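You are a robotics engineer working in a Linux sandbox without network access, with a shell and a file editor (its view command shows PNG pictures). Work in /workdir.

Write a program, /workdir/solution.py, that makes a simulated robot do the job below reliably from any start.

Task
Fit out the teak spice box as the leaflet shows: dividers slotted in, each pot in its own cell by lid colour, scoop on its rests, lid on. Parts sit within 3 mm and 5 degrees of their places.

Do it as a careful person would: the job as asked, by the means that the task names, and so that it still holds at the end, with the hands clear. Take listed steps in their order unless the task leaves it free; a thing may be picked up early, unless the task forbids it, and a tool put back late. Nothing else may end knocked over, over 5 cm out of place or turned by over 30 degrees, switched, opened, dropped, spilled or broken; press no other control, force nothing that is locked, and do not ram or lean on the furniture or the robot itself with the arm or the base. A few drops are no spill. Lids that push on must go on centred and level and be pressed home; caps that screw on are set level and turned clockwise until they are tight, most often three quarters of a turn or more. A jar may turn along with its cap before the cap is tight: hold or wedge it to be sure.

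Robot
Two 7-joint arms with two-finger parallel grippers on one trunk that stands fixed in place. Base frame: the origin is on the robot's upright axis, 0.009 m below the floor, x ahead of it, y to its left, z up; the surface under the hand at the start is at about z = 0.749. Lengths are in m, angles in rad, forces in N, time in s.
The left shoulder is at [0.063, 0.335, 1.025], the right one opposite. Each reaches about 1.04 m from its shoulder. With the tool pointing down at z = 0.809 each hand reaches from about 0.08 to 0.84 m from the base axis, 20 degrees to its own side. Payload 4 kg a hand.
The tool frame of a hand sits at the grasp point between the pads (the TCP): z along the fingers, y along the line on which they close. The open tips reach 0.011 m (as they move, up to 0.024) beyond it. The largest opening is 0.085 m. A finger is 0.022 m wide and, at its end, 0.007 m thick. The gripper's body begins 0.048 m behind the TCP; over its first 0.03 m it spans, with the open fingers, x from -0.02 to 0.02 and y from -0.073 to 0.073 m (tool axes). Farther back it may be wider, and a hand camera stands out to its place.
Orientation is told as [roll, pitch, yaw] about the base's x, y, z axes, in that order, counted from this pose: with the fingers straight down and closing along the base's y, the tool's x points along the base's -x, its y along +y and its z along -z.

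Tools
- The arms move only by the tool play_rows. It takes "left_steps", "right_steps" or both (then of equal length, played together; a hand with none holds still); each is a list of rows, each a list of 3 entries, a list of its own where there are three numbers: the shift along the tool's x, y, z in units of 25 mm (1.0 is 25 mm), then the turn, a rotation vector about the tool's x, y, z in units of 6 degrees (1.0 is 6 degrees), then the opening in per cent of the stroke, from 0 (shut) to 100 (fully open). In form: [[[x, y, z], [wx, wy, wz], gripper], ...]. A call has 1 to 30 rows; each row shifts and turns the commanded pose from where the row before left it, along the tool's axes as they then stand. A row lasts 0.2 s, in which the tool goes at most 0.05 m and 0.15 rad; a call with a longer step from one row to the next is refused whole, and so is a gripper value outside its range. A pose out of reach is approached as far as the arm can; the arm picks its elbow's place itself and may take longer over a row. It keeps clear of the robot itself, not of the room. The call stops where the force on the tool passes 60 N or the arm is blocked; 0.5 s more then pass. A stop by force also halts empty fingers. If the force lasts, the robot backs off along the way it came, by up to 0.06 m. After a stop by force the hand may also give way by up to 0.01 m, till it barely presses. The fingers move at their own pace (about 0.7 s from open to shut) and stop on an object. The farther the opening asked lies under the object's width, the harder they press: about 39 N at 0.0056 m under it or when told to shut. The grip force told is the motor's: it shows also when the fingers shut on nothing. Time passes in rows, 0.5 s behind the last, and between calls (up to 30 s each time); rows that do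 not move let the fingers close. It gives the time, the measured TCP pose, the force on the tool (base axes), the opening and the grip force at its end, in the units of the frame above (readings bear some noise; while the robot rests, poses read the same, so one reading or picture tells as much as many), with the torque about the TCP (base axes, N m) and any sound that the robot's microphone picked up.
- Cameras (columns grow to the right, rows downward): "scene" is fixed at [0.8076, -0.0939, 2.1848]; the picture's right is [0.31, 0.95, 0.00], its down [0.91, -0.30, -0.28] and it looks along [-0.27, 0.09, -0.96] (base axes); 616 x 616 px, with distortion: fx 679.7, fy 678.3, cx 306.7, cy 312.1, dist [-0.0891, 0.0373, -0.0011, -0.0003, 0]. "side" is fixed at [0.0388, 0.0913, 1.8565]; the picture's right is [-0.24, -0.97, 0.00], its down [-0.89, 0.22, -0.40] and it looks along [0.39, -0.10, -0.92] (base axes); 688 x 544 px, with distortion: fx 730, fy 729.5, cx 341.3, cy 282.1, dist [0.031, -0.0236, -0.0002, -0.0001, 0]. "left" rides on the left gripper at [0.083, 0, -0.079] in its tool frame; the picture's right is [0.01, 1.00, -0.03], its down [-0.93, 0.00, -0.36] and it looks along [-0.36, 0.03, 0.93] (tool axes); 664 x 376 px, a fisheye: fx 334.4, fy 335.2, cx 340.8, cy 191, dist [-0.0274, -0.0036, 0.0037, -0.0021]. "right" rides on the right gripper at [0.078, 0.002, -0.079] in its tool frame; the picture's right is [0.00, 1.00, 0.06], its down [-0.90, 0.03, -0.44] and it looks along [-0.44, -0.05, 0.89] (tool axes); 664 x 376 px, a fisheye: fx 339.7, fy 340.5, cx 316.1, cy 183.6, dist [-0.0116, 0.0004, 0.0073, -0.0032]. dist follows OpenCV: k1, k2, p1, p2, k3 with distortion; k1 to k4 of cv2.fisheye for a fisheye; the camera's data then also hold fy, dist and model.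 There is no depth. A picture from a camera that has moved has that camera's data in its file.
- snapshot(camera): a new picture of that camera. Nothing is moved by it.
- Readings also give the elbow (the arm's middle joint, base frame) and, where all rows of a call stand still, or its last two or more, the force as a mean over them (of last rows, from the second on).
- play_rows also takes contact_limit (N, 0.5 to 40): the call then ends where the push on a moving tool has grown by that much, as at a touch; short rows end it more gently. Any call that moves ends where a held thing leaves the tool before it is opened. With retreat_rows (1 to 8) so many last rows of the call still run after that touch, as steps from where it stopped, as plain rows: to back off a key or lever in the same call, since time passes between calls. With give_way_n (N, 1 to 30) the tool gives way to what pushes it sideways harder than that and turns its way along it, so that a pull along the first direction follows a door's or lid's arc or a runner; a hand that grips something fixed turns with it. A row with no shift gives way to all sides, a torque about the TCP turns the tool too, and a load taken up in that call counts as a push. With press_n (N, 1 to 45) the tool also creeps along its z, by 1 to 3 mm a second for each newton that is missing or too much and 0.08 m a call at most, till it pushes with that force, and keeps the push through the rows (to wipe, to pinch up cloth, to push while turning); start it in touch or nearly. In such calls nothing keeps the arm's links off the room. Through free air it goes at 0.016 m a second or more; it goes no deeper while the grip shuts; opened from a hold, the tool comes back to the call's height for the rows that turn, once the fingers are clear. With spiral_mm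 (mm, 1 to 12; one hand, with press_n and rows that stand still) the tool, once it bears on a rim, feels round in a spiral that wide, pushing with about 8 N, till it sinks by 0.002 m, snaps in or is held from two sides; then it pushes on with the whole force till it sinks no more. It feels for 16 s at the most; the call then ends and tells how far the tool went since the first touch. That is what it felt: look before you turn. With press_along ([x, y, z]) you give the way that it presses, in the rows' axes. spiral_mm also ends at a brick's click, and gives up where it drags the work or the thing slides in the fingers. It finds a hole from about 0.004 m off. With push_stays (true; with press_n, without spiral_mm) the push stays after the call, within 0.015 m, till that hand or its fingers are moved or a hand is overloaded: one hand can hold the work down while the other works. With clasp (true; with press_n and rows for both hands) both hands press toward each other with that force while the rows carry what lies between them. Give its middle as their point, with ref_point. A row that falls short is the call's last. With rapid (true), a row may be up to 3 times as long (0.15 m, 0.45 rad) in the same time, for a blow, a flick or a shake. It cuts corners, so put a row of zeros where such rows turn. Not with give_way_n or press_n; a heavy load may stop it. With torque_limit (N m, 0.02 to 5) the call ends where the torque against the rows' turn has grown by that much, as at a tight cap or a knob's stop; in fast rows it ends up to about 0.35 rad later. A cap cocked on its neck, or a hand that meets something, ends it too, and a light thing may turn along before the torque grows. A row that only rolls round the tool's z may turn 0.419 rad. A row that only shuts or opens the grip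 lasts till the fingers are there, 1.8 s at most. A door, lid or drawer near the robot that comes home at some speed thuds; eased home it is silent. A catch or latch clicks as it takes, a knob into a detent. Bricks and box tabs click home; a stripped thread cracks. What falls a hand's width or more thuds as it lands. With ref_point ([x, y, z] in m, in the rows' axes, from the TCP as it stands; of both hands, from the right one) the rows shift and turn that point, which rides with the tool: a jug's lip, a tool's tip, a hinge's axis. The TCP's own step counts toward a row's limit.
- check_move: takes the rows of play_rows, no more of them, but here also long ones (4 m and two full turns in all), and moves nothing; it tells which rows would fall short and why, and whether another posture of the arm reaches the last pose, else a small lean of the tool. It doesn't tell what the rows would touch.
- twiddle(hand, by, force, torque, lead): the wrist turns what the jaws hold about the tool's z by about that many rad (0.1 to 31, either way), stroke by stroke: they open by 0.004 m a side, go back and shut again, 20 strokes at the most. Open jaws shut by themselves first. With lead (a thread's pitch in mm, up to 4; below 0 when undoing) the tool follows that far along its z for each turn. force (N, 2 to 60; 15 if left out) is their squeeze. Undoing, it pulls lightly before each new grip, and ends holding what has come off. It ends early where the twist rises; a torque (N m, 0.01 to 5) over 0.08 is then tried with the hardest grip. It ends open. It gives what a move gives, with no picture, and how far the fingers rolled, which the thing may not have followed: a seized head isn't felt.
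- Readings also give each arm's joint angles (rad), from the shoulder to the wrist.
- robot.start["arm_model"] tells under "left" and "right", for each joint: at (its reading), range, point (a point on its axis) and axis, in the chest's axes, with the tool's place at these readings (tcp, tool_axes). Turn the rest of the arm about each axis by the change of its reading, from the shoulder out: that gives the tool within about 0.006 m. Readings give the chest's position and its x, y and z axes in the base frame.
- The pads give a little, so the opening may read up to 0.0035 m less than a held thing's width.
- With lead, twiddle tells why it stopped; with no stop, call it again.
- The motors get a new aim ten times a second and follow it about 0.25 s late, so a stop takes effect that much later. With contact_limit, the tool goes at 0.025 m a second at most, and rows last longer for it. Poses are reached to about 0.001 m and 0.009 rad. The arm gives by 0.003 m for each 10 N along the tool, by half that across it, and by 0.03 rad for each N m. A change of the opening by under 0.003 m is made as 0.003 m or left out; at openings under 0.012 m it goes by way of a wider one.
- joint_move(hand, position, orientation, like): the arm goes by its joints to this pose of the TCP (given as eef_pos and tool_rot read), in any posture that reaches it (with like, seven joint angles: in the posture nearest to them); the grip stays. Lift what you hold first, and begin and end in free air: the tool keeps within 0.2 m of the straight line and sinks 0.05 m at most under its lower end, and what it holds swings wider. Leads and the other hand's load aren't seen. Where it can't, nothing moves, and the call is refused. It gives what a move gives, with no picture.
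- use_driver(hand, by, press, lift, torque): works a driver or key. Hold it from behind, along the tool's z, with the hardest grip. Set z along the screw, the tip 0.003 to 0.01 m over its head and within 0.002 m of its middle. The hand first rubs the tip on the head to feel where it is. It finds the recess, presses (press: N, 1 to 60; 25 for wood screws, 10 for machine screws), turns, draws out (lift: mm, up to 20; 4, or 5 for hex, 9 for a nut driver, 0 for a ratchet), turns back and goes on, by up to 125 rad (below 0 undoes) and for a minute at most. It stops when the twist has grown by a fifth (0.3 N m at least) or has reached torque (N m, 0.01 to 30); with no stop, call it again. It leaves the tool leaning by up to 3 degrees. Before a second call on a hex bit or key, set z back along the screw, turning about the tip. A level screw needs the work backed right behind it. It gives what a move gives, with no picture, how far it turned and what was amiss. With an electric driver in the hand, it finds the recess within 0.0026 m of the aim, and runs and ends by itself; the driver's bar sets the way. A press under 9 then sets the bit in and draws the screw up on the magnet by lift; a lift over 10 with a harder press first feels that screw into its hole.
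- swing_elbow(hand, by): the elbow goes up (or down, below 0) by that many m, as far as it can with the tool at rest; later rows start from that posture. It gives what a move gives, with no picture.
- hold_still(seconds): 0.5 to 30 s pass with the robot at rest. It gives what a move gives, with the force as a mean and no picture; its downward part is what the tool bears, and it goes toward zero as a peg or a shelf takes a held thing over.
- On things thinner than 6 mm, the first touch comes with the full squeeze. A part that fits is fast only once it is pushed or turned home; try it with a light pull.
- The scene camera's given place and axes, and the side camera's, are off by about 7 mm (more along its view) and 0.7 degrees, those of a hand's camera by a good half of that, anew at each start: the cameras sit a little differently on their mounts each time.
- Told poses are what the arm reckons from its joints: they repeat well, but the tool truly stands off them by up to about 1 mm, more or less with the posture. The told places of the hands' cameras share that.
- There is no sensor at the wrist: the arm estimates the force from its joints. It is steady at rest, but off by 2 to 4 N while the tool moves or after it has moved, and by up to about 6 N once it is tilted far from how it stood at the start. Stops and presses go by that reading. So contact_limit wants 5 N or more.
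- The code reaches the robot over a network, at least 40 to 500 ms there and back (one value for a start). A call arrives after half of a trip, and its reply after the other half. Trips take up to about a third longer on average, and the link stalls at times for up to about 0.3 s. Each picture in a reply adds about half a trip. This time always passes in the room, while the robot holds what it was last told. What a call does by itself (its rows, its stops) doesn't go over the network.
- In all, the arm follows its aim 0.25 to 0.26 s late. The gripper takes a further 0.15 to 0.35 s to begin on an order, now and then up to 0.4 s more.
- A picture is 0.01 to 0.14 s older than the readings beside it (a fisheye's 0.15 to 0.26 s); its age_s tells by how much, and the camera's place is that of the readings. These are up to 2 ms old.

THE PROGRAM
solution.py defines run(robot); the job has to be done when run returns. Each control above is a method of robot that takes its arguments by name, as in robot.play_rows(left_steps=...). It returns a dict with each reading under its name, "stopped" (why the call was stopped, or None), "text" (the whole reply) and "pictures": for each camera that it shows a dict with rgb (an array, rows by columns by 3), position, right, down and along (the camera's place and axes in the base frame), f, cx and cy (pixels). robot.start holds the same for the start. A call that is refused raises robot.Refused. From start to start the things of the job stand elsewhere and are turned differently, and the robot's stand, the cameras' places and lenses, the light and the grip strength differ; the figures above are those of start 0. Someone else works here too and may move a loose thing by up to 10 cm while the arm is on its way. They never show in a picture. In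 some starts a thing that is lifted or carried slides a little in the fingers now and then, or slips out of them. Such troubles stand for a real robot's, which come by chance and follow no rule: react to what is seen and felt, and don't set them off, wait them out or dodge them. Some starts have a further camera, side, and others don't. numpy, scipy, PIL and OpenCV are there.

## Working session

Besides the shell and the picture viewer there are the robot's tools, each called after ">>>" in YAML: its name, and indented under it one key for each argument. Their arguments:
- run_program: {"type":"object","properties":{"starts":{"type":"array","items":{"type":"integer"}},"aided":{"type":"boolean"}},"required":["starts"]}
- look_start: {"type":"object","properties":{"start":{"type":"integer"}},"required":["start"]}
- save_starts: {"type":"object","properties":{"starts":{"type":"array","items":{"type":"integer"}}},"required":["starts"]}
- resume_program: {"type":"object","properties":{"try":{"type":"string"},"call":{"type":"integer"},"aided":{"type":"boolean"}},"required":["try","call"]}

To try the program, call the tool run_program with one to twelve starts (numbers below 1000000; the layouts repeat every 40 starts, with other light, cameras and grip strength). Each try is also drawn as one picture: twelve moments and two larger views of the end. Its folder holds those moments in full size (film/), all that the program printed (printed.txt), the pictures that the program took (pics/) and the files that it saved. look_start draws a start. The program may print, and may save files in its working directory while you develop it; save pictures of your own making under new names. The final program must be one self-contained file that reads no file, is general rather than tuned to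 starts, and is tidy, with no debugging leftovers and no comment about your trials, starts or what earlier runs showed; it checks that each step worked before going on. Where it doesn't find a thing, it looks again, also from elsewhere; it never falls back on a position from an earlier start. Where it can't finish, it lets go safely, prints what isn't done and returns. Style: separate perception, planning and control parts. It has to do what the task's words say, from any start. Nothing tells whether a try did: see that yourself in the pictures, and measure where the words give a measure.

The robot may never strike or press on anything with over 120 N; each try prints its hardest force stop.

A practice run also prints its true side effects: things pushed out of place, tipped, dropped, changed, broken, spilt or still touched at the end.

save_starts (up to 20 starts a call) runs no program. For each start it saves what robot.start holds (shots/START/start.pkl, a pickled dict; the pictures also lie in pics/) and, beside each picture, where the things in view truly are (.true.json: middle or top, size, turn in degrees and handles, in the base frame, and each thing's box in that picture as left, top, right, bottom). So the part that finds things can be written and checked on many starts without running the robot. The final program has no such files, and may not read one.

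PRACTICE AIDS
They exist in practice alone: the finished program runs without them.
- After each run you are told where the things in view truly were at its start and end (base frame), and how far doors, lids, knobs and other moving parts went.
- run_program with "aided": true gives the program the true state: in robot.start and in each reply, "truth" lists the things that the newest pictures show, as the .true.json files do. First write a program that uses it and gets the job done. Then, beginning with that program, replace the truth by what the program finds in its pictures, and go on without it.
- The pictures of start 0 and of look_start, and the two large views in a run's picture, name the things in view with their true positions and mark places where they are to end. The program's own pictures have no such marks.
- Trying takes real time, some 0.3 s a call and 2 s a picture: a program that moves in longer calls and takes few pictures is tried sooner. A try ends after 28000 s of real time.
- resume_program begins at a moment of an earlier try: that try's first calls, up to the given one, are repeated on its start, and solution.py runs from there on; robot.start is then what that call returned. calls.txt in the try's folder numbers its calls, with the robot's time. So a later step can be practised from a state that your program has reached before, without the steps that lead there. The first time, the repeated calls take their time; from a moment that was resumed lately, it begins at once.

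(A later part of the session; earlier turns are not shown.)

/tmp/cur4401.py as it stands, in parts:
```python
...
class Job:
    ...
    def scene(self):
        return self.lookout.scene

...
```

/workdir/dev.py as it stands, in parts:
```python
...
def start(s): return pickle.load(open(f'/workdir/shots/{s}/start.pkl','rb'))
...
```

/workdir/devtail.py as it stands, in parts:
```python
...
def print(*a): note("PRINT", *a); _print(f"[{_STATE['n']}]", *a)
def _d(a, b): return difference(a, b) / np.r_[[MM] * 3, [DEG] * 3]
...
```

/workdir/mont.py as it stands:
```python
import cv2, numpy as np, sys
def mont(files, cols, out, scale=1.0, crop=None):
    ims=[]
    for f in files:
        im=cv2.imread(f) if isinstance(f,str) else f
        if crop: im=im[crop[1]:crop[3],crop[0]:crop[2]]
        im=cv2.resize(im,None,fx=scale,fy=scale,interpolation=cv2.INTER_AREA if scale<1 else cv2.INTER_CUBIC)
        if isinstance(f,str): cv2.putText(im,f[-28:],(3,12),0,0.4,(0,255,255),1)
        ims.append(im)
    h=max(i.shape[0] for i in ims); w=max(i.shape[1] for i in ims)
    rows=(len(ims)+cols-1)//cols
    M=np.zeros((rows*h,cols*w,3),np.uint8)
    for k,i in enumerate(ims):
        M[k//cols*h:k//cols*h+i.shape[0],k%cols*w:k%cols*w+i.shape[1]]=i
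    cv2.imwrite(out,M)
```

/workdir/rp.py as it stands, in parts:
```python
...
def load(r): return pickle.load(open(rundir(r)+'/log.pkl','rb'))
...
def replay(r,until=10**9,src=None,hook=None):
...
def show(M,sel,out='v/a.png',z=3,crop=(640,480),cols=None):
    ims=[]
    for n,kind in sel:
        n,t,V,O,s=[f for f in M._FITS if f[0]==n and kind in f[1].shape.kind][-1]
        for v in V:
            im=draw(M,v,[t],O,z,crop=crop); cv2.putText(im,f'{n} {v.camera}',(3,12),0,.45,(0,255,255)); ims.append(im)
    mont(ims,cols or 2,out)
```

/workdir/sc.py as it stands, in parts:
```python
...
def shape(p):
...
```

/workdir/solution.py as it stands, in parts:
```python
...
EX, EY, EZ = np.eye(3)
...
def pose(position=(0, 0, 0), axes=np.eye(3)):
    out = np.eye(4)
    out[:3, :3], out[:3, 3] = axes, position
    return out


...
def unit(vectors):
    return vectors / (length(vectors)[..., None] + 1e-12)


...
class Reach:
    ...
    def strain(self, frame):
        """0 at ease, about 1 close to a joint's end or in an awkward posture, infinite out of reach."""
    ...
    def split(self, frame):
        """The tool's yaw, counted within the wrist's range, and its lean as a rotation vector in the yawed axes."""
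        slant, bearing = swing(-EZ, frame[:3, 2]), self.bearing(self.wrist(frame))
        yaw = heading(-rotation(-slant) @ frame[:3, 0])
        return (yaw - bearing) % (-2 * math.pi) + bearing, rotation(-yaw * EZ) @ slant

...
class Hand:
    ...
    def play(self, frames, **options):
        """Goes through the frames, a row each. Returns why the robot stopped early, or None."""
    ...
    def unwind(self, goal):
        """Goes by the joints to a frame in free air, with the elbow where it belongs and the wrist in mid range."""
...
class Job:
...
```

```bash
cd /workdir && cat devtail.py tl.py pv.py rp.py tp.py fake.py ed.py; ls; ls runs | head -50
```

```text
# ---- development only
import pickle, time, traceback
_run, _LOG, _OUT, _STATE = run, [], [], {"n": 0, "t": 0}
np.set_printoptions(precision=2, suppress=True, linewidth=200)
def note(*a): _OUT.append(f"[{_STATE['n']} {_STATE['t']:.0f}s] " + " ".join(str(x) for x in a))
_print = print
def print(*a): note("PRINT", *a); _print(f"[{_STATE['n']}]", *a)
def _d(a, b): return difference(a, b) / np.r_[[MM] * 3, [DEG] * 3]
class _Rec:
    def __init__(self, robot): self.robot, self.start, self.Refused = robot, robot.start, robot.Refused
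    def __getattr__(self, name):
        def call(**kw):
            _STATE["n"] += 1
            try: r = getattr(self.robot, name)(**kw)
            except self.Refused as e:
                _LOG.append((name, kw, str(e))); note("REFUSED", name, e); raise
            c = dict(r); c["pictures"] = {k: {**p, "rgb": cv2.imencode(".png", np.asarray(p["rgb"]))[1]} for k, p in (r.get("pictures") or {}).items()} if not _STATE.get("replay") else {}
            _LOG.append((name, kw, c)); _STATE["t"] = r.get("time_s", _STATE["t"])
            if r.get("stopped"): note("STOP", r["stopped"][:150], [(s, r[s + "_force"]) for s in ("left", "right") if s + "_steps" in kw])
            if "left_elbow" in r: _STATE["elbow"] = max(_STATE.get("elbow", (0, 0)), (r["left_elbow"][1] * (_STATE["n"] > 6), _STATE["n"]))
            for l in r.get("text", "").split("\n"):
                if any(w in l for w in ("leant", "out of reach", "sound", "heard", "thud")): note("TEXT", l[:150])
            return r
        return call
def _wrap(owner, name, after):
    f = getattr(owner, name) if not isinstance(owner, dict) else owner[name]
    def g(*a, **k):
        pre = after(*a, **k); next(pre); r = None
        try:
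            r = f(*a, **k); return r
        finally:
            try: pre.send(r)
            except StopIteration: pass
    if isinstance(owner, dict): owner[name] = g
    else: setattr(owner, name, g)
_FITS = []
def _a(things, views, plays, others=(), reach=12):
    f0 = things[0].frame; m = yield
    _STATE["fit"] = f"{things[0].shape.kind} sup {m.support(things[0]):.2f} " + " ".join(f"{m.support(things[0], v):.2f}/{len(m.found(things[0], v))}" for v in views)
    _FITS.append((_STATE["n"], replace(things[0]), views, [replace(o) for o in others], m.support(things[0]))) if _STATE.get("keep") else None
    if _STATE.get("loud"): note("   fit", _STATE["fit"], "moved", _d(things[0].frame, f0))
_wrap(globals(), "fit", _a)
def _a(box, views):
    r = yield
    note("calibrate", box.frame[:3, 3] / MM, round(heading(box.frame[:3, 0]) / DEG, 2), round(box.scale, 4), _STATE["fit"], r and {k: _d(v, pose()) for k, v in r.items()})
_wrap(globals(), "calibrate", _a)
def _a(colours):
    r = yield
    if len(colours) == 12: note("colours", *r[0], round(r[1]))
_wrap(globals(), "name_colours", _a)
def _a(self, views):
    r = yield
    note("leaflet", r, _STATE["fit"])
_wrap(Scene, "find_leaflet", _a)
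def _a(self, thing, views, *a):
    f0 = thing.frame; r = yield
    note("track", thing.label, r, _STATE["fit"], "moved", _d(thing.frame, f0))
_wrap(Scene, "track", _a)
def _a(self, part, views):
    r = yield
    if r[0] > 0.8 * SURE[part.shape]: part.sup = _STATE["fit"]
_wrap(Scene, "_examine", _a)
def _a(self, part, views):
    yield
    note("add", part.sup, part.middle / MM, "lean", round(lean(part.frame) / DEG, 1), "yaw", round(heading(part.frame[:3, 0]) / DEG, 1), part.colour)
_wrap(Scene, "_add", _a)
def _a(self, *a, **k):
    _STATE["loud"] = 1; yield
    _STATE["loud"] = 0
_wrap(Handling, "measure", _a)
def _a(self):
    t = self.transfer; s = self.hand.reach.split
    note("take", t.side, f"cost {t.cost:.2f} = {t.take.cost:.2f}+{t.put.cost:.2f} gaps {t.take.gap / MM} {t.put.gap / MM} yaw {s(t.take.frame)[0] / DEG:.0f} {s(t.put.frame)[0] / DEG:.0f} tilt {length(s(t.take.frame)[1]) / DEG:.0f} {length(s(t.put.frame)[1]) / DEG:.0f} hold", inverse(self.in_hand)[:3, 3] / MM)
    yield
    note("  width", round(self.hand.width / MM, 1), "of", round(self.width / MM, 1), "err", _d(self.hand.frame, t.take.frame))
_wrap(Handling, "take", _a)
def _a(self, place):
    yield
    note("  inserted", _d(self.hand.frame, self.seat(place)), "force", self.hand.readings[self.hand.side + "_force"], "width", round(self.hand.width / MM, 1))
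_wrap(Handling, "insert", _a)
def _a(self, *goals, **k):
    r = yield
    e = separation(self.frame, goals[-1])
    if not r and (e[0] > 0.0045 or e[1] > 0.02): note("  SHORT", self.side, _d(self.frame, goals[-1]), goals[-1][:3, 3], np.array(self.readings[self.side + "_joint angles"]))
_wrap(Hand, "move", _a)
def _a(self, place):
    note("=====", place.title); yield
    p = self.part_at(place)
    note("  RESULT", place.title, p and _d(p.frame, nearest_twin(place.frame(self.scene.box), p)))
    if _STATE.get("until") == place.title: raise Mishap("dev stop")
_wrap(Job, "fill", _a)
def run(robot):
    t0, c0 = time.time(), time.process_time()
    try: _run(_Rec(robot))
    except Exception: print(traceback.format_exc()[-900:])
    if not _STATE.get("replay"):
        if "truth" in robot.start:
            for c in robot.start["pictures"]:
                if c in ("scene", "side"): _Rec(robot).snapshot(camera=c)
        print("real", round(time.time() - t0), "cpu", round(time.process_time() - c0), "elbow", _STATE.get("elbow"))
        pickle.dump((dict(robot.start), _LOG), open("log.pkl", "wb")); open("notes.txt", "w").write("\n".join(_OUT) + "\n")
"""python tl.py RUN from to [name-filter]: the calls with the truth"""
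import sys
from rp import *
def extra(c): return [l[:170] for l in c['text'].split('\n') if not l.replace('play_rows ','').replace('joint_move ','').startswith(('left_','right_','chest','time_s','left joints','right joints'))]
if __name__=='__main__':
    s,L=load(sys.argv[1]); last={}
    for i in range(int(sys.argv[2])-1,min(int(sys.argv[3]),len(L))):
        n,k,c=L[i]
        if isinstance(c,str): print(i+1,n,c); continue
        side='left' if 'left_steps' in k else 'right' if 'right_steps' in k else k.get('hand') or k.get('camera')
        print(i+1,n[:5],side[0],len(k.get(side+'_steps',[])),*([c['time_s'],c[side+'_eef_pos'],c[side+'_width'],c[side+'_force'],extra(c)] if n!='snapshot' else []))
        for o in c.get('truth') or []:
            if len(sys.argv)>4 and any(f in o['name'] for f in sys.argv[4:]):
                v=(o.get('centre'),o.get('yaw'),o.get('tilt'))
                if last.get(o['name'])!=v: print('      ',o['name'],*v)
                last[o['name']]=v
"""python pv.py RUN:call[:x,y,zoom] ...: logged pictures"""
import sys
from rp import *
ims=[];C={}
for a in sys.argv[1:]:
    r,n,*w=a.split(':'); L=C.get(r) or C.setdefault(r,load(r)[1])
    for cam,p in L[int(n)-1][2]['pictures'].items():
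        im=cv2.imdecode(p['rgb'],1)[...,::-1].copy()
        if w:
            x,y,z=map(float,w[0].split(',')); im=cv2.warpAffine(im,np.array([[z,0,332-z*x],[0,z,188-z*y]]),(664,376),flags=cv2.INTER_CUBIC)
        cv2.putText(im,f'{r} {n} {cam}',(3,12),0,.45,(0,255,255)); ims.append(im)
mont(ims,2,'v/a.png')
import os,sys,pickle,glob,types
os.environ.setdefault('OMP_NUM_THREADS','1'); os.environ.setdefault('OPENBLAS_NUM_THREADS','1')
import numpy as np, cv2
from mont import mont
def rundir(r): return r if os.path.isdir(r) else glob.glob('/workdir/runs/*'+r.replace('/','_start'))[0]
def load(r): return pickle.load(open(rundir(r)+'/log.pkl','rb'))
class End(BaseException): pass
class Fake:
    class Refused(Exception): pass
    def __init__(s,r,until=10**9): s.start,s.log=load(r); s.i=0; s.until=until
    def __getattr__(s,name):
        def call(**kw):
            if s.i>=min(len(s.log),s.until): raise End('end')
            n,k,c=s.log[s.i]; s.i+=1
            if n!=name or set(k)!=set(kw) or k.get('camera')!=kw.get('camera'): raise End(f'diverged at {s.i}: {name} vs {n}')
            if isinstance(c,str): raise s.Refused(c)
            return {**c,'pictures':{k:{**p,'rgb':cv2.imdecode(p['rgb'],1)} for k,p in c['pictures'].items()}}
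        return call
def module(src):
    M=types.ModuleType('sol'); sys.modules['sol']=M; exec(compile(open(src).read(),src,'exec'),M.__dict__); M._print=lambda *a:None; return M
def replay(r,until=10**9,src=None,hook=None):
    M=module(src or rundir(r)+'/solution.py'); M._STATE.update(replay=1,keep=1)
    init=M.Job.__init__
    def keep(self,robot): init(self,robot); M.job=self
    M.Job.__init__=keep
    if hook: hook(M)
    try: M.run(Fake(r,until))
    except End as e:
        if str(e)!='end': print(e)
    return M
def draw(M,view,things,others=(),z=2,col=(0,255,0),crop=None):
    im=cv2.resize(view.rgb[...,::-1].astype(np.uint8),None,fx=z,fy=z,interpolation=cv2.INTER_CUBIC); pts=[]
    for t in things:
        P,E=M.visible_edges(t,view,M.solids_of(o for o in {*things,*others} if o is not t))
        A,B=[((view.pixels(P+g*E)*z+(z-1)/2)*16).astype(int) for g in(.5,-.5)]; pts+=list(A/16)
        for a,b in zip(A,B): cv2.line(im,tuple(map(int,a)),tuple(map(int,b)),col,1,cv2.LINE_AA,4)
    if crop:
        c=(np.min(pts,0)+np.max(pts,0))/2 if pts else view.pixels(things[0].middle)*z
        im=cv2.getRectSubPix(im,crop,tuple(map(float,np.round(c))))
    return im
def show(M,sel,out='v/a.png',z=3,crop=(640,480),cols=None):
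    ims=[]
    for n,kind in sel:
        n,t,V,O,s=[f for f in M._FITS if f[0]==n and kind in f[1].shape.kind][-1]
        for v in V:
            im=draw(M,v,[t],O,z,crop=crop); cv2.putText(im,f'{n} {v.camera}',(3,12),0,.45,(0,255,255)); ims.append(im)
    mont(ims,cols or 2,out)
"""plans all transfers on true layouts"""
from dump import *
import time
from dev import truth,start
np.set_printoptions(precision=2,suppress=True,linewidth=200)
M=current(); globals().update({k:v for k,v in M.__dict__.items() if not k.startswith('__')})
def true_scene(n):
    T=truth(n); b=[t for t in T if 'box' in t['name']][0]; s=b['size'][0]/0.28
    sc=Scene(Thing(BOX,pose([*b['centre'][:2],b['foot_top_z'][0]],rotation((b['yaw']+90)*DEG*EZ)),s))
    for t in T:
        sh=POT if 'pot' in t['name'] else SHORT if 'short' in t['name'] else LONG if 'long' in t['name'] else SCOOP if 'scoop' in t['name'] else LID if 'lid' in t['name'] else None
        if sh: sc.parts.append(Thing(sh,pose([*t['centre'][:2],sc.table+MAT+(.0155*s if sh is SCOOP else 0)],rotation((t['yaw']-90)*DEG*EZ)),s))
    for p,c in zip(sc.of_shape(POT),LID_COLOURS): p.label=c
    return sc
class R: pass
def job_for(n):
    r=R(); r.start=start(n); j=Job(r); j.lookout.scene=true_scene(n)
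    for h in j.hands.values(): h.reach.fence_by(j.scene.box)
    j.places=places(list(np.random.default_rng(n).permutation(list(LID_COLOURS)))); return j
if __name__=='__main__':
  for n in map(int,sys.argv[1:]):
    j=job_for(n); out=[]; t0=time.time(); done=[]
    for pl in j.places:
        parts=[p for p in j.scene.parts if pl.suits(p) and p not in done]
        if not parts: continue
        try: t=j.plan(pl,parts)
        except Mishap: out.append(pl.shape.kind[:2]+':NONE'); continue
        h=j.hands[t.side]; t.part.frame=t.put.frame@inverse(t.take.frame)@t.part.frame; done.append(t.part); hv=pl.hover(1); f=raised(t.put.frame,hv); o=h.partner
        w=watch_post(o.reach,o.mount,o.reach.parked(),t.part.middle+hv*EZ,f,h.reach.skeleton(f)); sight=t.part.middle+hv*EZ-carry(w,o.mount[:3,3])
        out.append(f"{pl.shape.kind[:2]}{t.side[0].upper()}{t.cost:.1f}"+(f"[{gap_between(o.reach.skeleton(w),h.reach.skeleton(f))*100:.0f},{o.reach.strain(w):.1f},{length(sight)*100:.0f},{abs(unit(sight)@f[:3,1]):.1f}]" if pl.shape is not POT or len(out)%6==0 else ''))
    print(n,round(time.time()-t0),' '.join(out))
"""python fake.py starts...: the whole job on a kinematic stand-in, perception stubbed"""
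from tp import *
class Bot:
    class Refused(Exception): pass
    def __init__(s,n):
        s.start=start(n); s.R={k:Reach(s.start,k) for k in('left','right')}; s.q={k:np.array(s.start[k+'_joint angles']) for k in s.R}
        s.w={k:.085 for k in s.R}; s.t=0; s.n=0; s.notes={}; s.title='start'; s.jm=0; s.job=None; s.held={}
    def fk(s,k): return s.R[k]._forward(s.q[k])
    def flag(s,what,val):
        key=(s.title,what); s.notes[key]=min(s.notes.get(key,(9e9,)),(round(val*1e3),s.n))
    def read(s):
        r={'stopped':None,'time_s':s.t,'text':''}
        for k in s.R:
            f,P,_=s.fk(k); r.update({k+'_eef_pos':f[:3,3],k+'_tool_rot':Rotation.from_matrix(f[:3,:3]@FINGERS_DOWN).as_euler('xyz'),k+'_width':max(s.w[k],s.held.get(k,0)),k+'_joint angles':s.q[k],k+'_elbow':P[3],k+'_force':[0,0,0]})
        return r
    def ik(s,k,f,shares):
        R=s.R[k]
        for sh in shares:
            tool,P,A=s.fk(k); J=np.c_[np.cross(A,tool[:3,3]-P),A].T; d=np.linalg.lstsq(J,difference(f,tool),rcond=1e-3)[0]
            at=np.abs(s.q[k]+sh*d)>R.limits
            if at.any(): d=np.linalg.lstsq(J*~at,difference(f,tool),rcond=2e-2)[0]
            s.q[k]=np.clip(s.q[k]+sh*d/max(1,np.abs(d).max()/.4),-R.limits,R.limits)
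        e=separation(s.fk(k)[0],f)
        if e[0]>.003 or e[1]>.02: s.flag('short'+k[0],-e[0]-e[1]/10)
    def check(s,k):
        sk={a:s.R[a].skeleton(s.fk(a)[0],s.fk(a)[1][3]) for a in s.R}; g=gap_between(*sk.values()); f,P,_=s.fk(k); sc=s.scene
        if g<.135: s.flag('gap',g)
        if k=='left':
            rel=sk[k][:16]-sc.box.middle; d=length(np.maximum(np.c_[rel[:,0]+.25,.48-rel[:,1]],0))[4:].min()
            if d<.075: s.flag('rack',d)
        if P[3][0]<.03: s.flag('elbowback'+k[0],P[3][0])
        pts=carry(f,np.vstack([SKIN,finger_solids(max(s.w[k],s.held.get(k,0))).skin()[::5]]))
        d=sc.leaflet.solids().distance(pts).min()
        if d<.02: s.flag('leaflet'+k[0],d)
        if s.w[k]>.084 and f[2,3]<sc.table+.2:
            d=solids_of(o for o in sc.others() if o is not sc.leaflet).distance(pts).min()
            if d<.008: s.flag('things'+k[0],d)
    def play_rows(s,**kw):
        s.n+=1; s.t+=.7
        for k in s.R:
            f=s.fk(k)[0]
            for i,(a,b,g) in enumerate(kw.get(k+'_steps',[])):
                assert length(a)*.025<=.05 and length(b)*6*DEG<=.15 and 0<=g<=100
                f=f@pose(np.multiply(a,.025),rotation(np.multiply(b,6*DEG))); s.ik(k,f,(.4,1,1)); s.w[k]=g*.00085; s.t+=.2
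                if i%2: s.check(k)
        s.say('rows',kw); return s.read()
    def say(s,what,kw):
        if VERB[0]<=s.n<=VERB[1]: print(s.n,what,*[(k,s.fk(k)[0][:3,3],s.fk(k)[0][:3,2],s.fk(k)[1][3],s.q[k]) for k in s.R if k+'_steps' in kw])
    def joint_move(s,hand,position,orientation,like):
        s.n+=1; q0=s.q[hand]; s.q[hand]=np.clip(like,-s.R[hand].limits,s.R[hand].limits); s.ik(hand,pose(position,tool_axes(orientation)),(1,)*5); q1=s.q[hand]
        for u in np.linspace(0,1,int(np.abs(q1-q0).max()/.15)+2): s.q[hand]=q0+u*(q1-q0); s.check(hand)
        s.t+=1+3.5*np.abs(q1-q0).max(); s.jm+=1
        if np.abs(q1-q0).max()>2 and s.n>4: s.flag('bigjm'+hand[0],-np.abs(q1-q0).max()/100)
        s.say('joint',[hand+'_steps']); return s.read()
VERB=eval(os.environ.get('V','0,0'))
SKIN=WRIST_SOLIDS.skin()[::3]
def setup(n):
    b=Bot(n); sc=b.scene=true_scene(n); B=sc.box; s=B.scale; rng=np.random.default_rng(n)
    sc.leaflet=Thing(LEAFLET,pose(B.frame[:3,3]+[.145+.04*s*rng.random(),rng.uniform(-.07,.05),.005],rotation(-60*DEG*EY)),1.)
    l=max(sc.of_shape(LONG),key=lambda p:p.middle[0]); h=max(sc.of_shape(SHORT),key=lambda p:p.middle[0]); up=lambda p:min(twins(p.frame,LONG),key=lambda f:-f[0,0])
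    sc.parts+=[Thing(SCOOP,up(l)@pose([.04*s,0,.0157*s]),s),Thing(LID,up(h)@pose([.15*s,0,0]),s)]
    j=b.job=Job(b); cols=list(rng.permutation(list(LID_COLOURS)))
    M.Lookout.snap=lambda self,hand:None; M.find_box=lambda *a:B; M.calibrate=lambda *a:{k:pose() for k in b.R}; M.Scene=lambda box:sc
    sc.find_leaflet=sc.track=lambda *a:True; sc.read_leaflet=lambda v:cols; sc.seek=lambda *a:None
    M.Handling.measure=lambda *a:None; M.Handling.is_home=lambda *a:True
    def take(self): b.held[self.hand.side]=self.width; _take(self)
    def fill(self,place):
        b.title=place.title.replace(' divider','').replace(' ','_') if place.shape is not POT else 'pot%d'%(self.places.index(place)-5)
        if any(place.suits(p) for p in sc.parts):
            try: _fill(self,place)
            except Mishap: b.flag('FAIL',0)
    M.Handling.take=take; M.Job.fill=fill; M.Job.ATTEMPTS=1; M.print=lambda *a:b.flag(str(a[0]),0)
    return b,j
_take,_fill=M.Handling.take,M.Job.fill
if __name__=='__main__':
    for n in map(int,sys.argv[1:]):
        t0=time.time(); b,j=setup(n); j.work()
        print(n,b.scene.box.middle[:2],f't{b.t:.0f} jm{b.jm} cpu{time.time()-t0:.0f}',' '.join(f'{k[0]}:{k[1]}{v[0]}@{v[1]}' for k,v in b.notes.items()),flush=True)
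import glob
def sub(part,*pairs):
    p=glob.glob(f'/workdir/src/{part}_*.py')[0] if len(part)==1 else '/workdir/'+part; s=open(p).read()
    for a,b in zip(pairs[::2],pairs[1::2]):
        if isinstance(a,tuple):
            assert s.count(a[0])==1,(part,a[0],s.count(a[0])); i=s.index(a[0]); j=s.index(a[1],i+1) if a[1] else len(s); s=s[:i]+b+s[j:]
        else:
            assert s.count(a)==1,(part,a,s.count(a)); s=s.replace(a,b)
    open(p,'w').write(s)
__pycache__
ba.py
base.py
cal0.pkl
dev.py
devtail.py
dump.py
ed.py
ends.py
ex1.py
ex2.py
ex3.py
fake.py
geo.py
kin.py
leaf0.pkl
lib.py
m1.py
m2.py
m3.py
meas.py
mk.sh
mont.py
pics
pv.py
refine.py
rp.py
runs
sc.py
shots
slides.py
slips.py
solution.py
src
start0
t1.py
t2.py
t3.py
t4.py
t5.py
t6.py
t7.py
t8.py
t9.py
tl.py
tp.py
v
003_start0
005_start0
006_start1
006_start2
006_start26
006_start29
007_start0
008_start0
008_start1
008_start2
009_start0
009_start1
009_start2
009_start26
009_start3
009_start39
009_start4
009_start5
010_start0
010_start1
010_start2
010_start26
011_start2
012_start10
012_start11
012_start12
012_start13
012_start14
012_start19
012_start21
012_start29
012_start37
012_start39
012_start6
012_start7
013_start7
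014_start7
```

```bash
cd /workdir && for s in 6 7 13; do echo "#### $s"; cat runs/012_start$s/printed.txt; done; grep -n "=====  *scoop" -A60 runs/012_start13/notes.txt | cut -c1-220 | grep -v "track" | head -50; grep -n "add scoop" runs/012_start13/notes.txt | cut -c1-200; ls runs/012_start13
```

```text
#### 6
[169] blue pot: the fingers met something on their way down
[227] black pot: there is no way to take it
[236] black pot: there is no way to take it
[244] black pot: there is no way to take it
[252] black pot: there is no way to take it
[260] the black pot could not be fitted
[261] not done: black pot, yellow pot, orange pot, purple pot, white pot, green pot, grey pot, teal pot, pink pot, brown pot, scoop, lid
[263] real 635 cpu 70 elbow (0.3592, 125)
#### 7
[320] green pot: it is not between the fingers
[333] green pot: there is no way to take it
[341] green pot: there is no way to take it
[349] green pot: there is no way to take it
[357] the green pot could not be fitted
[358] not done: green pot, grey pot, teal pot, pink pot, brown pot, scoop, lid
[360] real 852 cpu 77 elbow (0.361, 121)
#### 13
[425] scoop: it is not between the fingers
[445] scoop: it is not between the fingers
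[465] scoop: it is not between the fingers
[485] scoop: it is not between the fingers
[498] the scoop could not be fitted
[499] not done: scoop, lid
[501] real 1075 cpu 58 elbow (0.3769, 170)
234:[418 835s] ===== scoop
236-[421 842s] take left cost 2.31 = 0.64+1.68 gaps 9.0 6.0 yaw -96 -278 tilt 1 0 hold [ 0.   -0.   19.56]
237-[425 853s]   width 4.0 of 11.6 err [ 0.38 -0.58  1.58 -0.06  0.03 -0.04]
238-[425 853s] PRINT scoop: it is not between the fingers
248-[441 894s] take left cost 2.30 = 0.63+1.68 gaps 9.0 6.0 yaw -96 -278 tilt 1 0 hold [ 0.   -0.   19.56]
249-[445 906s]   width 0.0 of 11.6 err [ 1.08 -0.64  3.84 -0.19 -0.2   0.21]
250-[445 906s] PRINT scoop: it is not between the fingers
259-[461 947s] take left cost 2.34 = 0.67+1.68 gaps 9.0 6.0 yaw -92 -278 tilt 1 0 hold [ 0.    0.   19.56]
260-[465 958s]   width 0.0 of 11.6 err [ 0.9  -0.21  4.4   0.27 -0.22  0.25]
261-[465 958s] PRINT scoop: it is not between the fingers
270-[481 999s] take left cost 2.35 = 0.67+1.68 gaps 9.0 6.0 yaw -92 -278 tilt 1 0 hold [-0.   -0.   19.56]
271-[485 1011s]   width 0.0 of 11.6 err [ 0.73 -0.95  4.7   0.05 -0.41 -0.  ]
272-[485 1011s] PRINT scoop: it is not between the fingers
280-[498 1040s]   RESULT scoop None
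281-[498 1040s] PRINT the scoop could not be fitted
282-[499 1046s] PRINT not done: scoop, lid
283-[501 1046s] PRINT real 1075 cpu 58 elbow (0.3769, 170)
26:[47 122s] add scoop sup 0.56 0.35/54 0.53/48 0.63/58 0.65/57 [391.62 313.85 755.45] lean 0.7 yaw 173.6 None
calls.txt
film
film.png
log.pkl
notes.txt
pics
printed.txt
solution.py
```

```bash
cd /workdir && python tl.py 012/13 415 430 | cut -c1-200
```

```text
415 play_ l 7 833.8 [0.4988, 0.1563, 0.8366] 0.0448 [0.5, -0.2, -1.8] []
416 play_ l 4 835.3 [0.4986, 0.1563, 0.8781] 0.0448 [-0.5, 1.7, 0.1] []
417 snaps r 0
418 snaps l 0
419 play_ r 9 838.6 [0.5326, -0.1665, 1.0697] 0.0851 [-0.5, 0.6, 3.7] []
420 play_ l 12 841.6 [0.3897, 0.3242, 0.863] 0.0848 [2.2, 1.3, 2.0] []
421 snaps l 0
422 play_ l 20 846.6 [0.3931, 0.3118, 0.8446] 0.0301 [-0.6, 0.6, 1.2] []
423 play_ l 5 848.3 [0.3931, 0.3119, 0.8103] 0.0301 [-0.6, 0.5, 0.7] []
424 play_ l 13 851.5 [0.3934, 0.3113, 0.7762] 0.0301 [0.6, 0.7, 1.3] []
425 play_ l 2 853.1 [0.3933, 0.3111, 0.7769] 0.004 [0.1, 0.9, 3.2] []
426 play_ l 3 854.4 [0.3936, 0.3114, 0.7777] 0.0 [2.5, 1.6, 3.2] []
427 play_ l 2 855.8 [0.3935, 0.3113, 0.7767] 0.0301 [1.8, 0.8, 1.2] []
428 play_ l 7 857.8 [0.3932, 0.3112, 0.8063] 0.0301 [0.1, 1.4, 0.3] []
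429 play_ l 4 859.3 [0.3929, 0.3117, 0.8467] 0.0301 [-0.6, 0.1, 0.6] []
430 play_ r 28 865.5 [0.729, -0.372, 1.3073] 0.0851 [0.4, 0.3, 0.2] []
```

```bash
cd /workdir && cat > q.py <<'E'
from rp import *
M=replay('012/13',445)
print([(f[0],f[1].shape.kind,round(f[4],2)) for f in M._FITS if f[1].shape.kind=='scoop' and f[0]>400])
show(M,[(421,'scoop'),(441,'scoop')],out='v/b.png',z=3,crop=(760,420))
print(M.job.scene.table, M.job.scene.box.scale)
E
python q.py; sed -n 232,250p runs/012_start13/notes.txt | cut -c1-200; python pv.py 012/13:421 012/13:441
```

```text
[(421, 'scoop', np.float64(0.52)), (438, 'scoop', np.float64(0.59)), (441, 'scoop', np.float64(0.55))]
0.7334251264366344 0.898477143577166
[418 835s] track brown True pot sup 0.63 0.65/65 0.58/75 moved [ 0.05 -0.08 -0.4   0.15  0.27 23.03]
[418 835s]   RESULT brown pot [ 0.21 -1.09 -0.84 -0.1   0.35 -0.  ]
[418 835s] ===== scoop
[421 842s] track  True scoop sup 0.52 0.52/52 moved [ 1.23 -2.38  0.31  0.02  0.    0.32]
[421 842s] take left cost 2.31 = 0.64+1.68 gaps 9.0 6.0 yaw -96 -278 tilt 1 0 hold [ 0.   -0.   19.56]
[425 853s]   width 4.0 of 11.6 err [ 0.38 -0.58  1.58 -0.06  0.03 -0.04]
[425 853s] PRINT scoop: it is not between the fingers
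[438 882s] track  True box sup 0.77 0.54/13 0.75/93 0.81/69 0.69/59 moved [ 0.33 -0.05  0.53 -0.    0.01  0.15]
[438 882s] track  True short divider sup 0.77 0.00/0 0.68/12 0.53/4 0.60/7 moved [-0.77 -1.22 -0.    0.08 -0.03  0.31]
[438 882s] track white True pot sup 0.79 0.00/0 0.78/78 0.75/22 0.70/26 moved [ 0.35 -0.96  0.54  0.02  0.28 -0.23]
[438 882s] track green True pot sup 0.73 0.00/0 0.73/78 0.00/0 0.70/72 moved [ 0.59 -0.7   1.48  0.    0.27 -0.23]
[438 882s] track yellow True pot sup 0.77 0.00/0 0.74/39 0.00/0 0.76/68 moved [-0.08 -0.59  1.04 -0.04  0.29 -0.17]
[438 882s] track pink True pot sup 0.80 0.00/0 0.76/76 0.81/72 0.00/0 moved [-0.29 -1.    0.5   0.04  0.07 -0.21]
[438 882s] track brown True pot sup 0.71 0.00/0 0.71/79 0.71/42 0.61/33 moved [-0.03 -0.28  0.5   0.03  0.   -0.15]
[438 882s] track  True scoop sup 0.59 0.65/56 0.37/54 0.68/56 0.56/58 moved [ 0.29  2.6  -1.1  -0.2   0.06 -1.2 ]
[441 894s] track  True scoop sup 0.55 0.55/52 moved [ 1.64  2.16 -0.46  0.09  0.02  0.83]
[441 894s] take left cost 2.30 = 0.63+1.68 gaps 9.0 6.0 yaw -96 -278 tilt 1 0 hold [ 0.   -0.   19.56]
[445 906s]   width 0.0 of 11.6 err [ 1.08 -0.64  3.84 -0.19 -0.2   0.21]
[445 906s] PRINT scoop: it is not between the fingers
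```

View /workdir/v/b.png

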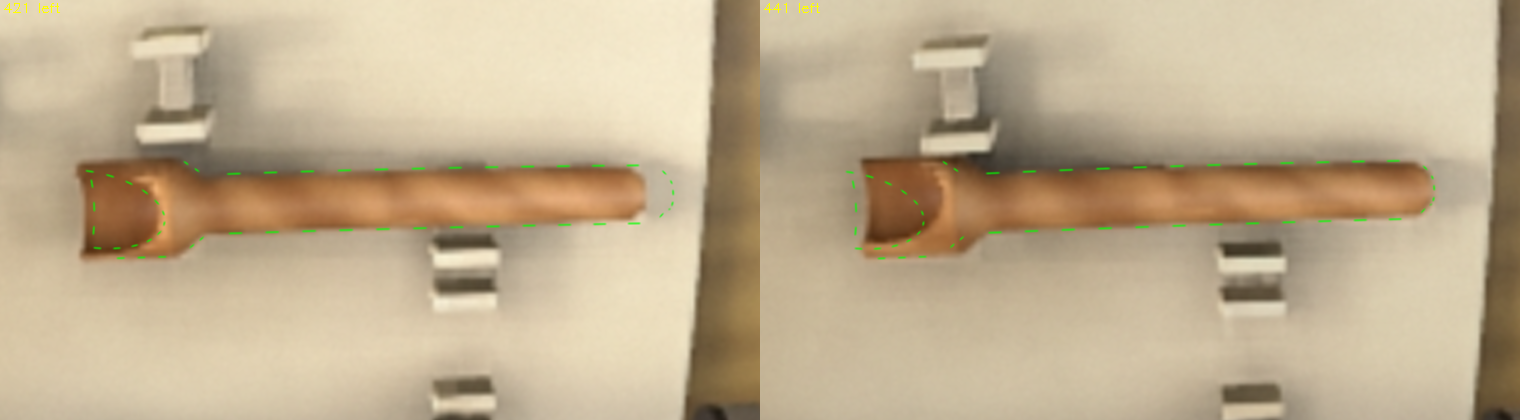

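```bash
cd /workdir && cat slips.py; python slips.py 012 | cut -c1-220; python slips.py 010 | cut -c1-220; python slips.py 009 | cut -c1-220
```

```text
import re,sys
from tl import *
for d in sorted(sum([glob.glob(f'runs/{a}_start*') for a in sys.argv[1:]],[])):
    N=open(d+'/notes.txt').read().split('\n'); ev=[(int(re.match(r'\[(\d+)',l)[1]),l) for l in N if 'not between' in l]
    if not ev: continue
    s,L=load(d)
    for n,l in ev:
        tk=[x for x in N[:N.index(l)] if ' take ' in x and 'cost' in x][-1]; side=tk.split()[3]; n0=int(re.match(r'\[(\d+)',[x for x in N[:N.index(l)] if '  width' in x][-1])[1])
        c0=L[n0-1][2]; print(d[5:],l.split('PRINT')[1].split(':')[0],n,'tilt',tk.split('tilt')[1].split()[0],'w',c0[side+'_width'],'F',c0[side+'_grasp_force'],end=' | ')
        for i in range(n0,n):
            c=L[i][2]
            if L[i][0]!='snapshot': print(len(L[i][1].get(side+'_steps',[])),'r',round(c['time_s']-c0['time_s'],1),(np.subtract(c[side+'_eef_pos'],c0[side+'_eef_pos'])*1e3).round(),c[side+'_width'],*[e[:70] for e in extra(c)],end=' | ')
        print()
012_start10  red pot 194 tilt 20 w 0.0364 F 20.0 | 8 r 2.3 [-0.  0. 12.] 0.0364 | 4 r 4.0 [ 0. -0. 69.] 0.0256 stopped in row 4 (left hand): the held thing left the tool; the comman | 
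012_start12  white pot 301 tilt 10 w 0.03 F 0.0 | 
012_start12  green pot 345 tilt 0 w 0.0372 F 35.1 | 8 r 2.2 [ 0. -0. 12.] 0.0372 | 4 r 3.6 [ 0.  0. 66.] 0.03 stopped in row 4 (left hand): the held thing left the tool; the comman | 
012_start12  teal pot 419 tilt 0 w 0.0372 F 34.2 | 8 r 2.2 [-0.  0. 11.] 0.0372 | 4 r 3.7 [ 0.  1. 67.] 0.0292 stopped in row 4 (left hand): the held thing left the tool; the comman | 
012_start13  scoop 425 tilt 1 w 0.004 F 0.5 | 
012_start13  scoop 445 tilt 1 w 0.0 F 22.1 | 
012_start13  scoop 465 tilt 1 w 0.0 F 13.7 | 
012_start13  scoop 485 tilt 1 w 0.0 F 14.9 | 
012_start14  black pot 309 tilt 11 w 0.0363 F 31.6 | 8 r 2.2 [ 0.  0. 12.] 0.0363 | 7 r 4.2 [-0. -1. 78.] 0.0363 | 22 r 6.1 [  -9. -134.   77.] 0.0296 stopped in row 7 (left hand): the held thing left the tool; the comma
012_start21  black pot 219 tilt 0 w 0.0392 F 32.8 | 8 r 2.3 [-0. -0. 12.] 0.0392 | 7 r 3.7 [-0.  0. 59.] 0.0304 stopped in row 5 (left hand): the held thing left the tool; the comman | 
012_start29  black pot 222 tilt 20 w 0.0357 F 21.0 | 8 r 2.1 [-0.  1. 12.] 0.0357 | 4 r 3.5 [-0. -0. 67.] 0.0357 | 20 r 6.0 [  -6. -191.   65.] 0.0276 stopped in row 9 (left hand): the held thing left the tool; the comma
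012_start39  front long divider 154 tilt 0 w 0.0051 F 32.1 | 8 r 2.3 [ 0.  1. 12.] 0.0051 | 7 r 4.1 [-0. -1. 65.] 0.0 stopped in row 6 (left hand): the held thing left the tool; the comman | 
012_start7  green pot 320 tilt 0 w 0.0361 F 27.8 | 8 r 2.3 [ 0.  1. 12.] 0.0361 | 4 r 3.5 [-0.  0. 66.] 0.028 stopped in row 4 (left hand): the held thing left the tool; the comman | 
010_start0  scoop 460 tilt 1 w 0.004 F 0.0 | 
010_start0  scoop 491 tilt 1 w 0.01 F 19.9 | 8 r 1.7 [-1.  0.  7.] 0.004 stopped in row 5 (left hand): the held thing left the tool; the comman | 
010_start26  pink pot 403 tilt 20 w 0.0347 F 23.1 | 8 r 2.7 [ 1.  0. 13.] 0.0269 stopped in row 8 (left hand): the held thing left the tool; the comman | 
010_start26  pink pot 424 tilt 20 w 0.0347 F 23.5 | 8 r 2.3 [-0.  0. 13.] 0.0347 | 4 r 3.8 [ 0.  0. 63.] 0.0241 stopped in row 4 (left hand): the held thing left the tool; the comman | 
009_start39  right short divider 64 tilt 0 w 0.0051 F 31.2 | 8 r 2.4 [-0.  0. 12.] 0.0051 | 23 r 4.3 [ 1. -1. 74.] 0.0 stopped in row 7 (right hand): the held thing left the tool; the comma | 
```

```bash
cd /workdir && for s in 14 21 39; do echo "#### $s"; cat runs/012_start$s/printed.txt | cut -c1-120 | head -5; awk '/PRINT/{f=1} f' runs/012_start$s/notes.txt | grep -E "add|False|None " | cut -c1-200 | head -9; done
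```

```text
#### 14
[198] front long divider: it does not go in
[309] black pot: it is not between the fingers
[322] black pot: there is no way to take it
[330] black pot: there is no way to take it
[348] black pot: there is no way to take it
[322 685s] track teal False pot sup 0.40 0.41/85 0.37/86 0.39/85 0.37/85 moved [0. 0. 0. 0. 0. 0.]
[322 685s] track black False pot sup 0.28 0.26/84 0.31/85 0.24/85 0.30/83 moved [0. 0. 0. 0. 0. 0.]
[322 685s] add pot sup 0.77 0.76/85 0.73/76 0.78/86 0.72/85 [494.27 337.44 788.16] lean 0.7 yaw -0.0 [ 86.64 135.98 148.14]
[322 685s] add pot sup 0.54 0.51/47 0.50/45 0.55/44 0.00/0 [476.49 157.73 774.13] lean 92.9 yaw -168.0 [85.32 55.89 38.78]
[330 707s] track black False pot sup 0.39 0.42/54 0.35/57 0.39/48 0.37/58 moved [0. 0. 0. 0. 0. 0.]
[330 707s] add pot sup 0.52 0.47/48 0.47/42 0.51/49 0.53/43 [456.52 -12.38 773.43] lean 90.2 yaw 101.5 [44.83 19.01  7.51]
[339 734s] track black False pot sup 0.34 0.37/42 0.29/40 0.29/46 0.36/41 moved [0. 0. 0. 0. 0. 0.]
[348 759s] add pot sup 0.52 0.50/25 0.47/31 0.50/33 0.49/33 [423.31 139.92 778.23] lean 101.8 yaw 99.1 [85.2  62.36 58.28]
[356 781s] track black False pot sup 0.42 0.37/50 0.46/44 0.40/55 0.37/47 moved [0. 0. 0. 0. 0. 0.]
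#### 21
[219] black pot: it is not between the fingers
[235] black pot: there is no way to take it
[243] black pot: there is no way to take it
[280] black pot: it was not found
[310] the black pot could not be fitted
[235 503s] track black False pot sup 0.35 0.34/83 0.26/85 0.26/84 0.49/84 moved [0. 0. 0. 0. 0. 0.]
[235 503s] add pot sup 0.49 0.33/5 0.49/48 0.51/41 0.40/40 [522.36 -76.34 784.22] lean 84.5 yaw -91.5 [114.07  74.45  47.68]
[251 544s] track black False pot sup 0.42 0.33/57 0.48/63 0.51/51 0.27/51 moved [0. 0. 0. 0. 0. 0.]
[310 704s] add pot sup 0.52 0.06/3 0.51/52 0.49/54 0.56/8 [ 472.23 -203.91  783.93] lean 88.7 yaw 170.3 [78.98 63.55 46.9 ]
#### 39
[154] front long divider: it is not between the fingers
[188] front long divider: it is no longer where it was
[222] front long divider: it is no longer where it was
[234] front long divider: there is no way to take it
[242] the front long divider could not be fitted
[173 412s] track  False long divider sup 0.30 0.38/66 0.21/66 0.28/65 0.28/66 moved [0. 0. 0. 0. 0. 0.]
[183 443s] add long divider sup 0.71 0.15/4 0.72/16 0.70/16 0.51/10 [585.37 -68.36 760.78] lean 0.7 yaw 86.3 None
[188 480s] track  False long divider sup 0.40 0.40/26 moved [0. 0. 0. 0. 0. 0.]
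[199 506s] track  False long divider sup 0.29 0.02/16 0.25/14 0.30/13 0.48/14 moved [0. 0. 0. 0. 0. 0.]
[218 566s] add long divider sup 0.62 0.00/0 0.71/71 0.25/8 0.53/62 [ 744.92 -244.43  764.25] lean 12.2 yaw -4.2 None
[222 588s] track  False long divider sup 0.39 0.39/42 moved [0. 0. 0. 0. 0. 0.]
[234 616s] track  False long divider sup 0.34 0.33/50 0.16/50 0.28/50 0.53/50 moved [0. 0. 0. 0. 0. 0.]
[234 616s] add long divider sup 0.67 0.48/19 0.56/16 0.64/60 0.70/58 [ 526.39 -269.46  750.66] lean 91.0 yaw -148.6 None
```

```bash
cd /workdir && for a in "21 219 236" "39 154 174" "14 309 323" "7 320 334"; do set -- $a; python tl.py 012/$1 $2 $3 | grep snaps | tr '\n' ' '; echo; done
```

```text
227 snaps l 0 229 snaps l 0 231 snaps l 0 235 snaps l 0 
164 snaps l 0 166 snaps l 0 171 snaps l 0 173 snaps l 0 
316 snaps l 0 318 snaps l 0 320 snaps l 0 322 snaps l 0 
327 snaps l 0 329 snaps l 0 331 snaps l 0 333 snaps l 0 
```

```bash
cd /workdir && python pv.py 012/21:229 012/21:235 012/39:166 012/39:173 012/14:318 012/14:322 012/7:329 012/7:333
```

```text
(no output)
```

View /workdir/v/a.png

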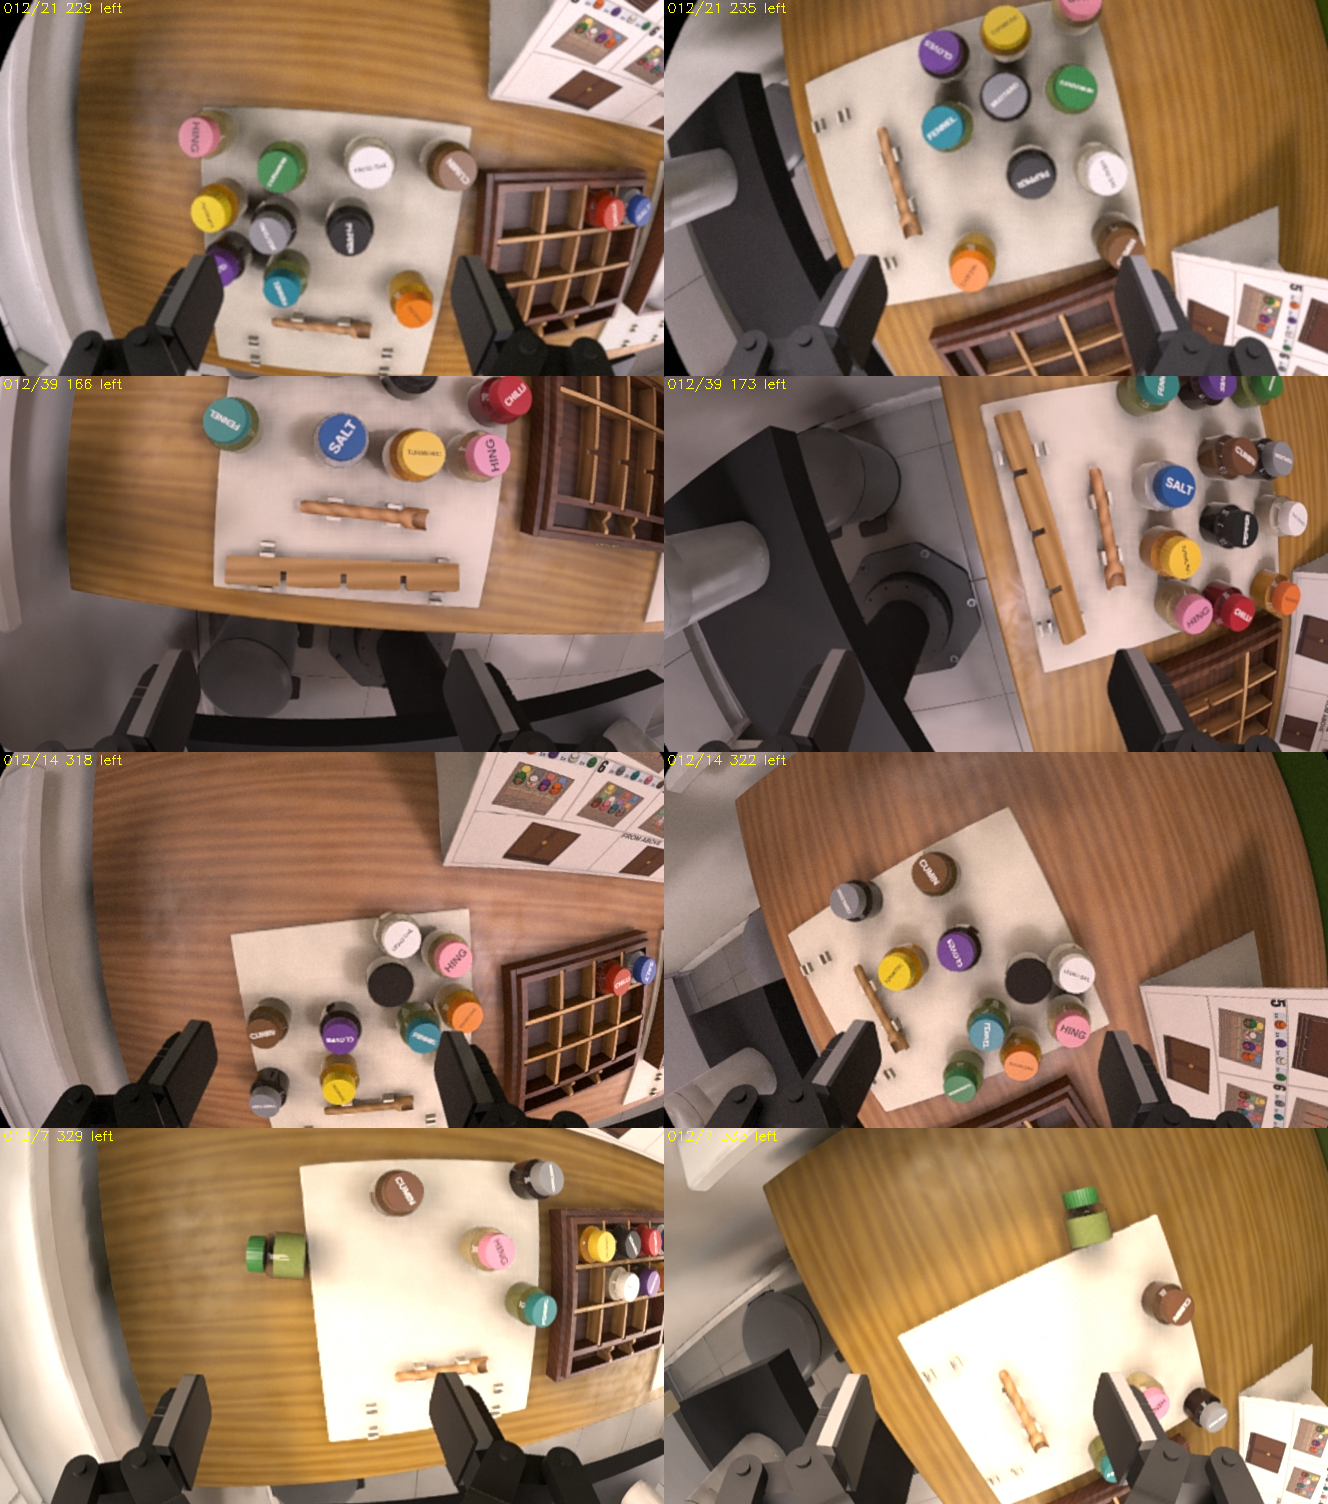

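```bash
cd /workdir && cat > exp_tail.py <<'E'

def _run(robot):
    job = Job(robot); L, R = job.hands["left"], job.hands["right"]
    meet = np.array([0.45, 0.0, 1.0])
    def tool(z, x, p):
        z = unit(np.array(z, float)); x = unit(np.array(x, float) - np.dot(x, z) * z)
        return pose(p, np.c_[x, np.cross(z, x), z])
    first = True
    for name, za, zb in (("90", (0, -1, -1), (0, 1, -1)), ("104", (-.8, -1, -1), (.8, 1, -1)), ("140", (0, -1, -.36), (0, 1, -.36))):
        for off in (0.11, 0.08, 0.055):
            A = tool(za, EX, meet + off / 2 * EX); B = tool(zb, -EX, meet - off / 2 * EX)
            L.opening, R.opening = 0.03, 0.025
            back = B @ pose(-0.15 * EZ)
            if first:
                R.unwind(back); L.unwind(A); first = False
            R.play([back] * 2); L.play([A] * 2)
            s = R.play([B @ pose(-d * EZ) for d in np.arange(0.14, -0.001, -0.01)] + [B] * 2)
            print(name, off, _d(L.frame, A), _d(R.frame, B), s, round(L.reach.strain(A), 1), round(R.reach.strain(B), 1), np.array(R.readings["right_joint angles"]), [l[:200] for l in R.readings["text"].split("\n") if "short" in l or "clear" in l])
            if off == 0.055: robot.snapshot(camera="scene")
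            R.play([back] * 2)
E
cat src/*.py devtail.py exp_tail.py > solution.py; python -c "
import pickle,numpy as np
s=pickle.load(open('shots/0/start.pkl','rb')); print(np.array(s['arm_model']['left']['range'])[:,1], np.array(s['arm_model']['left']['range'])[:,0])"
```

```text
[3.05433 2.19911 3.05433 2.53073 3.05433 2.04204 3.05433] [-3.05433 -2.19911 -3.05433  0.03491 -3.05433 -2.04204 -3.05433]
```

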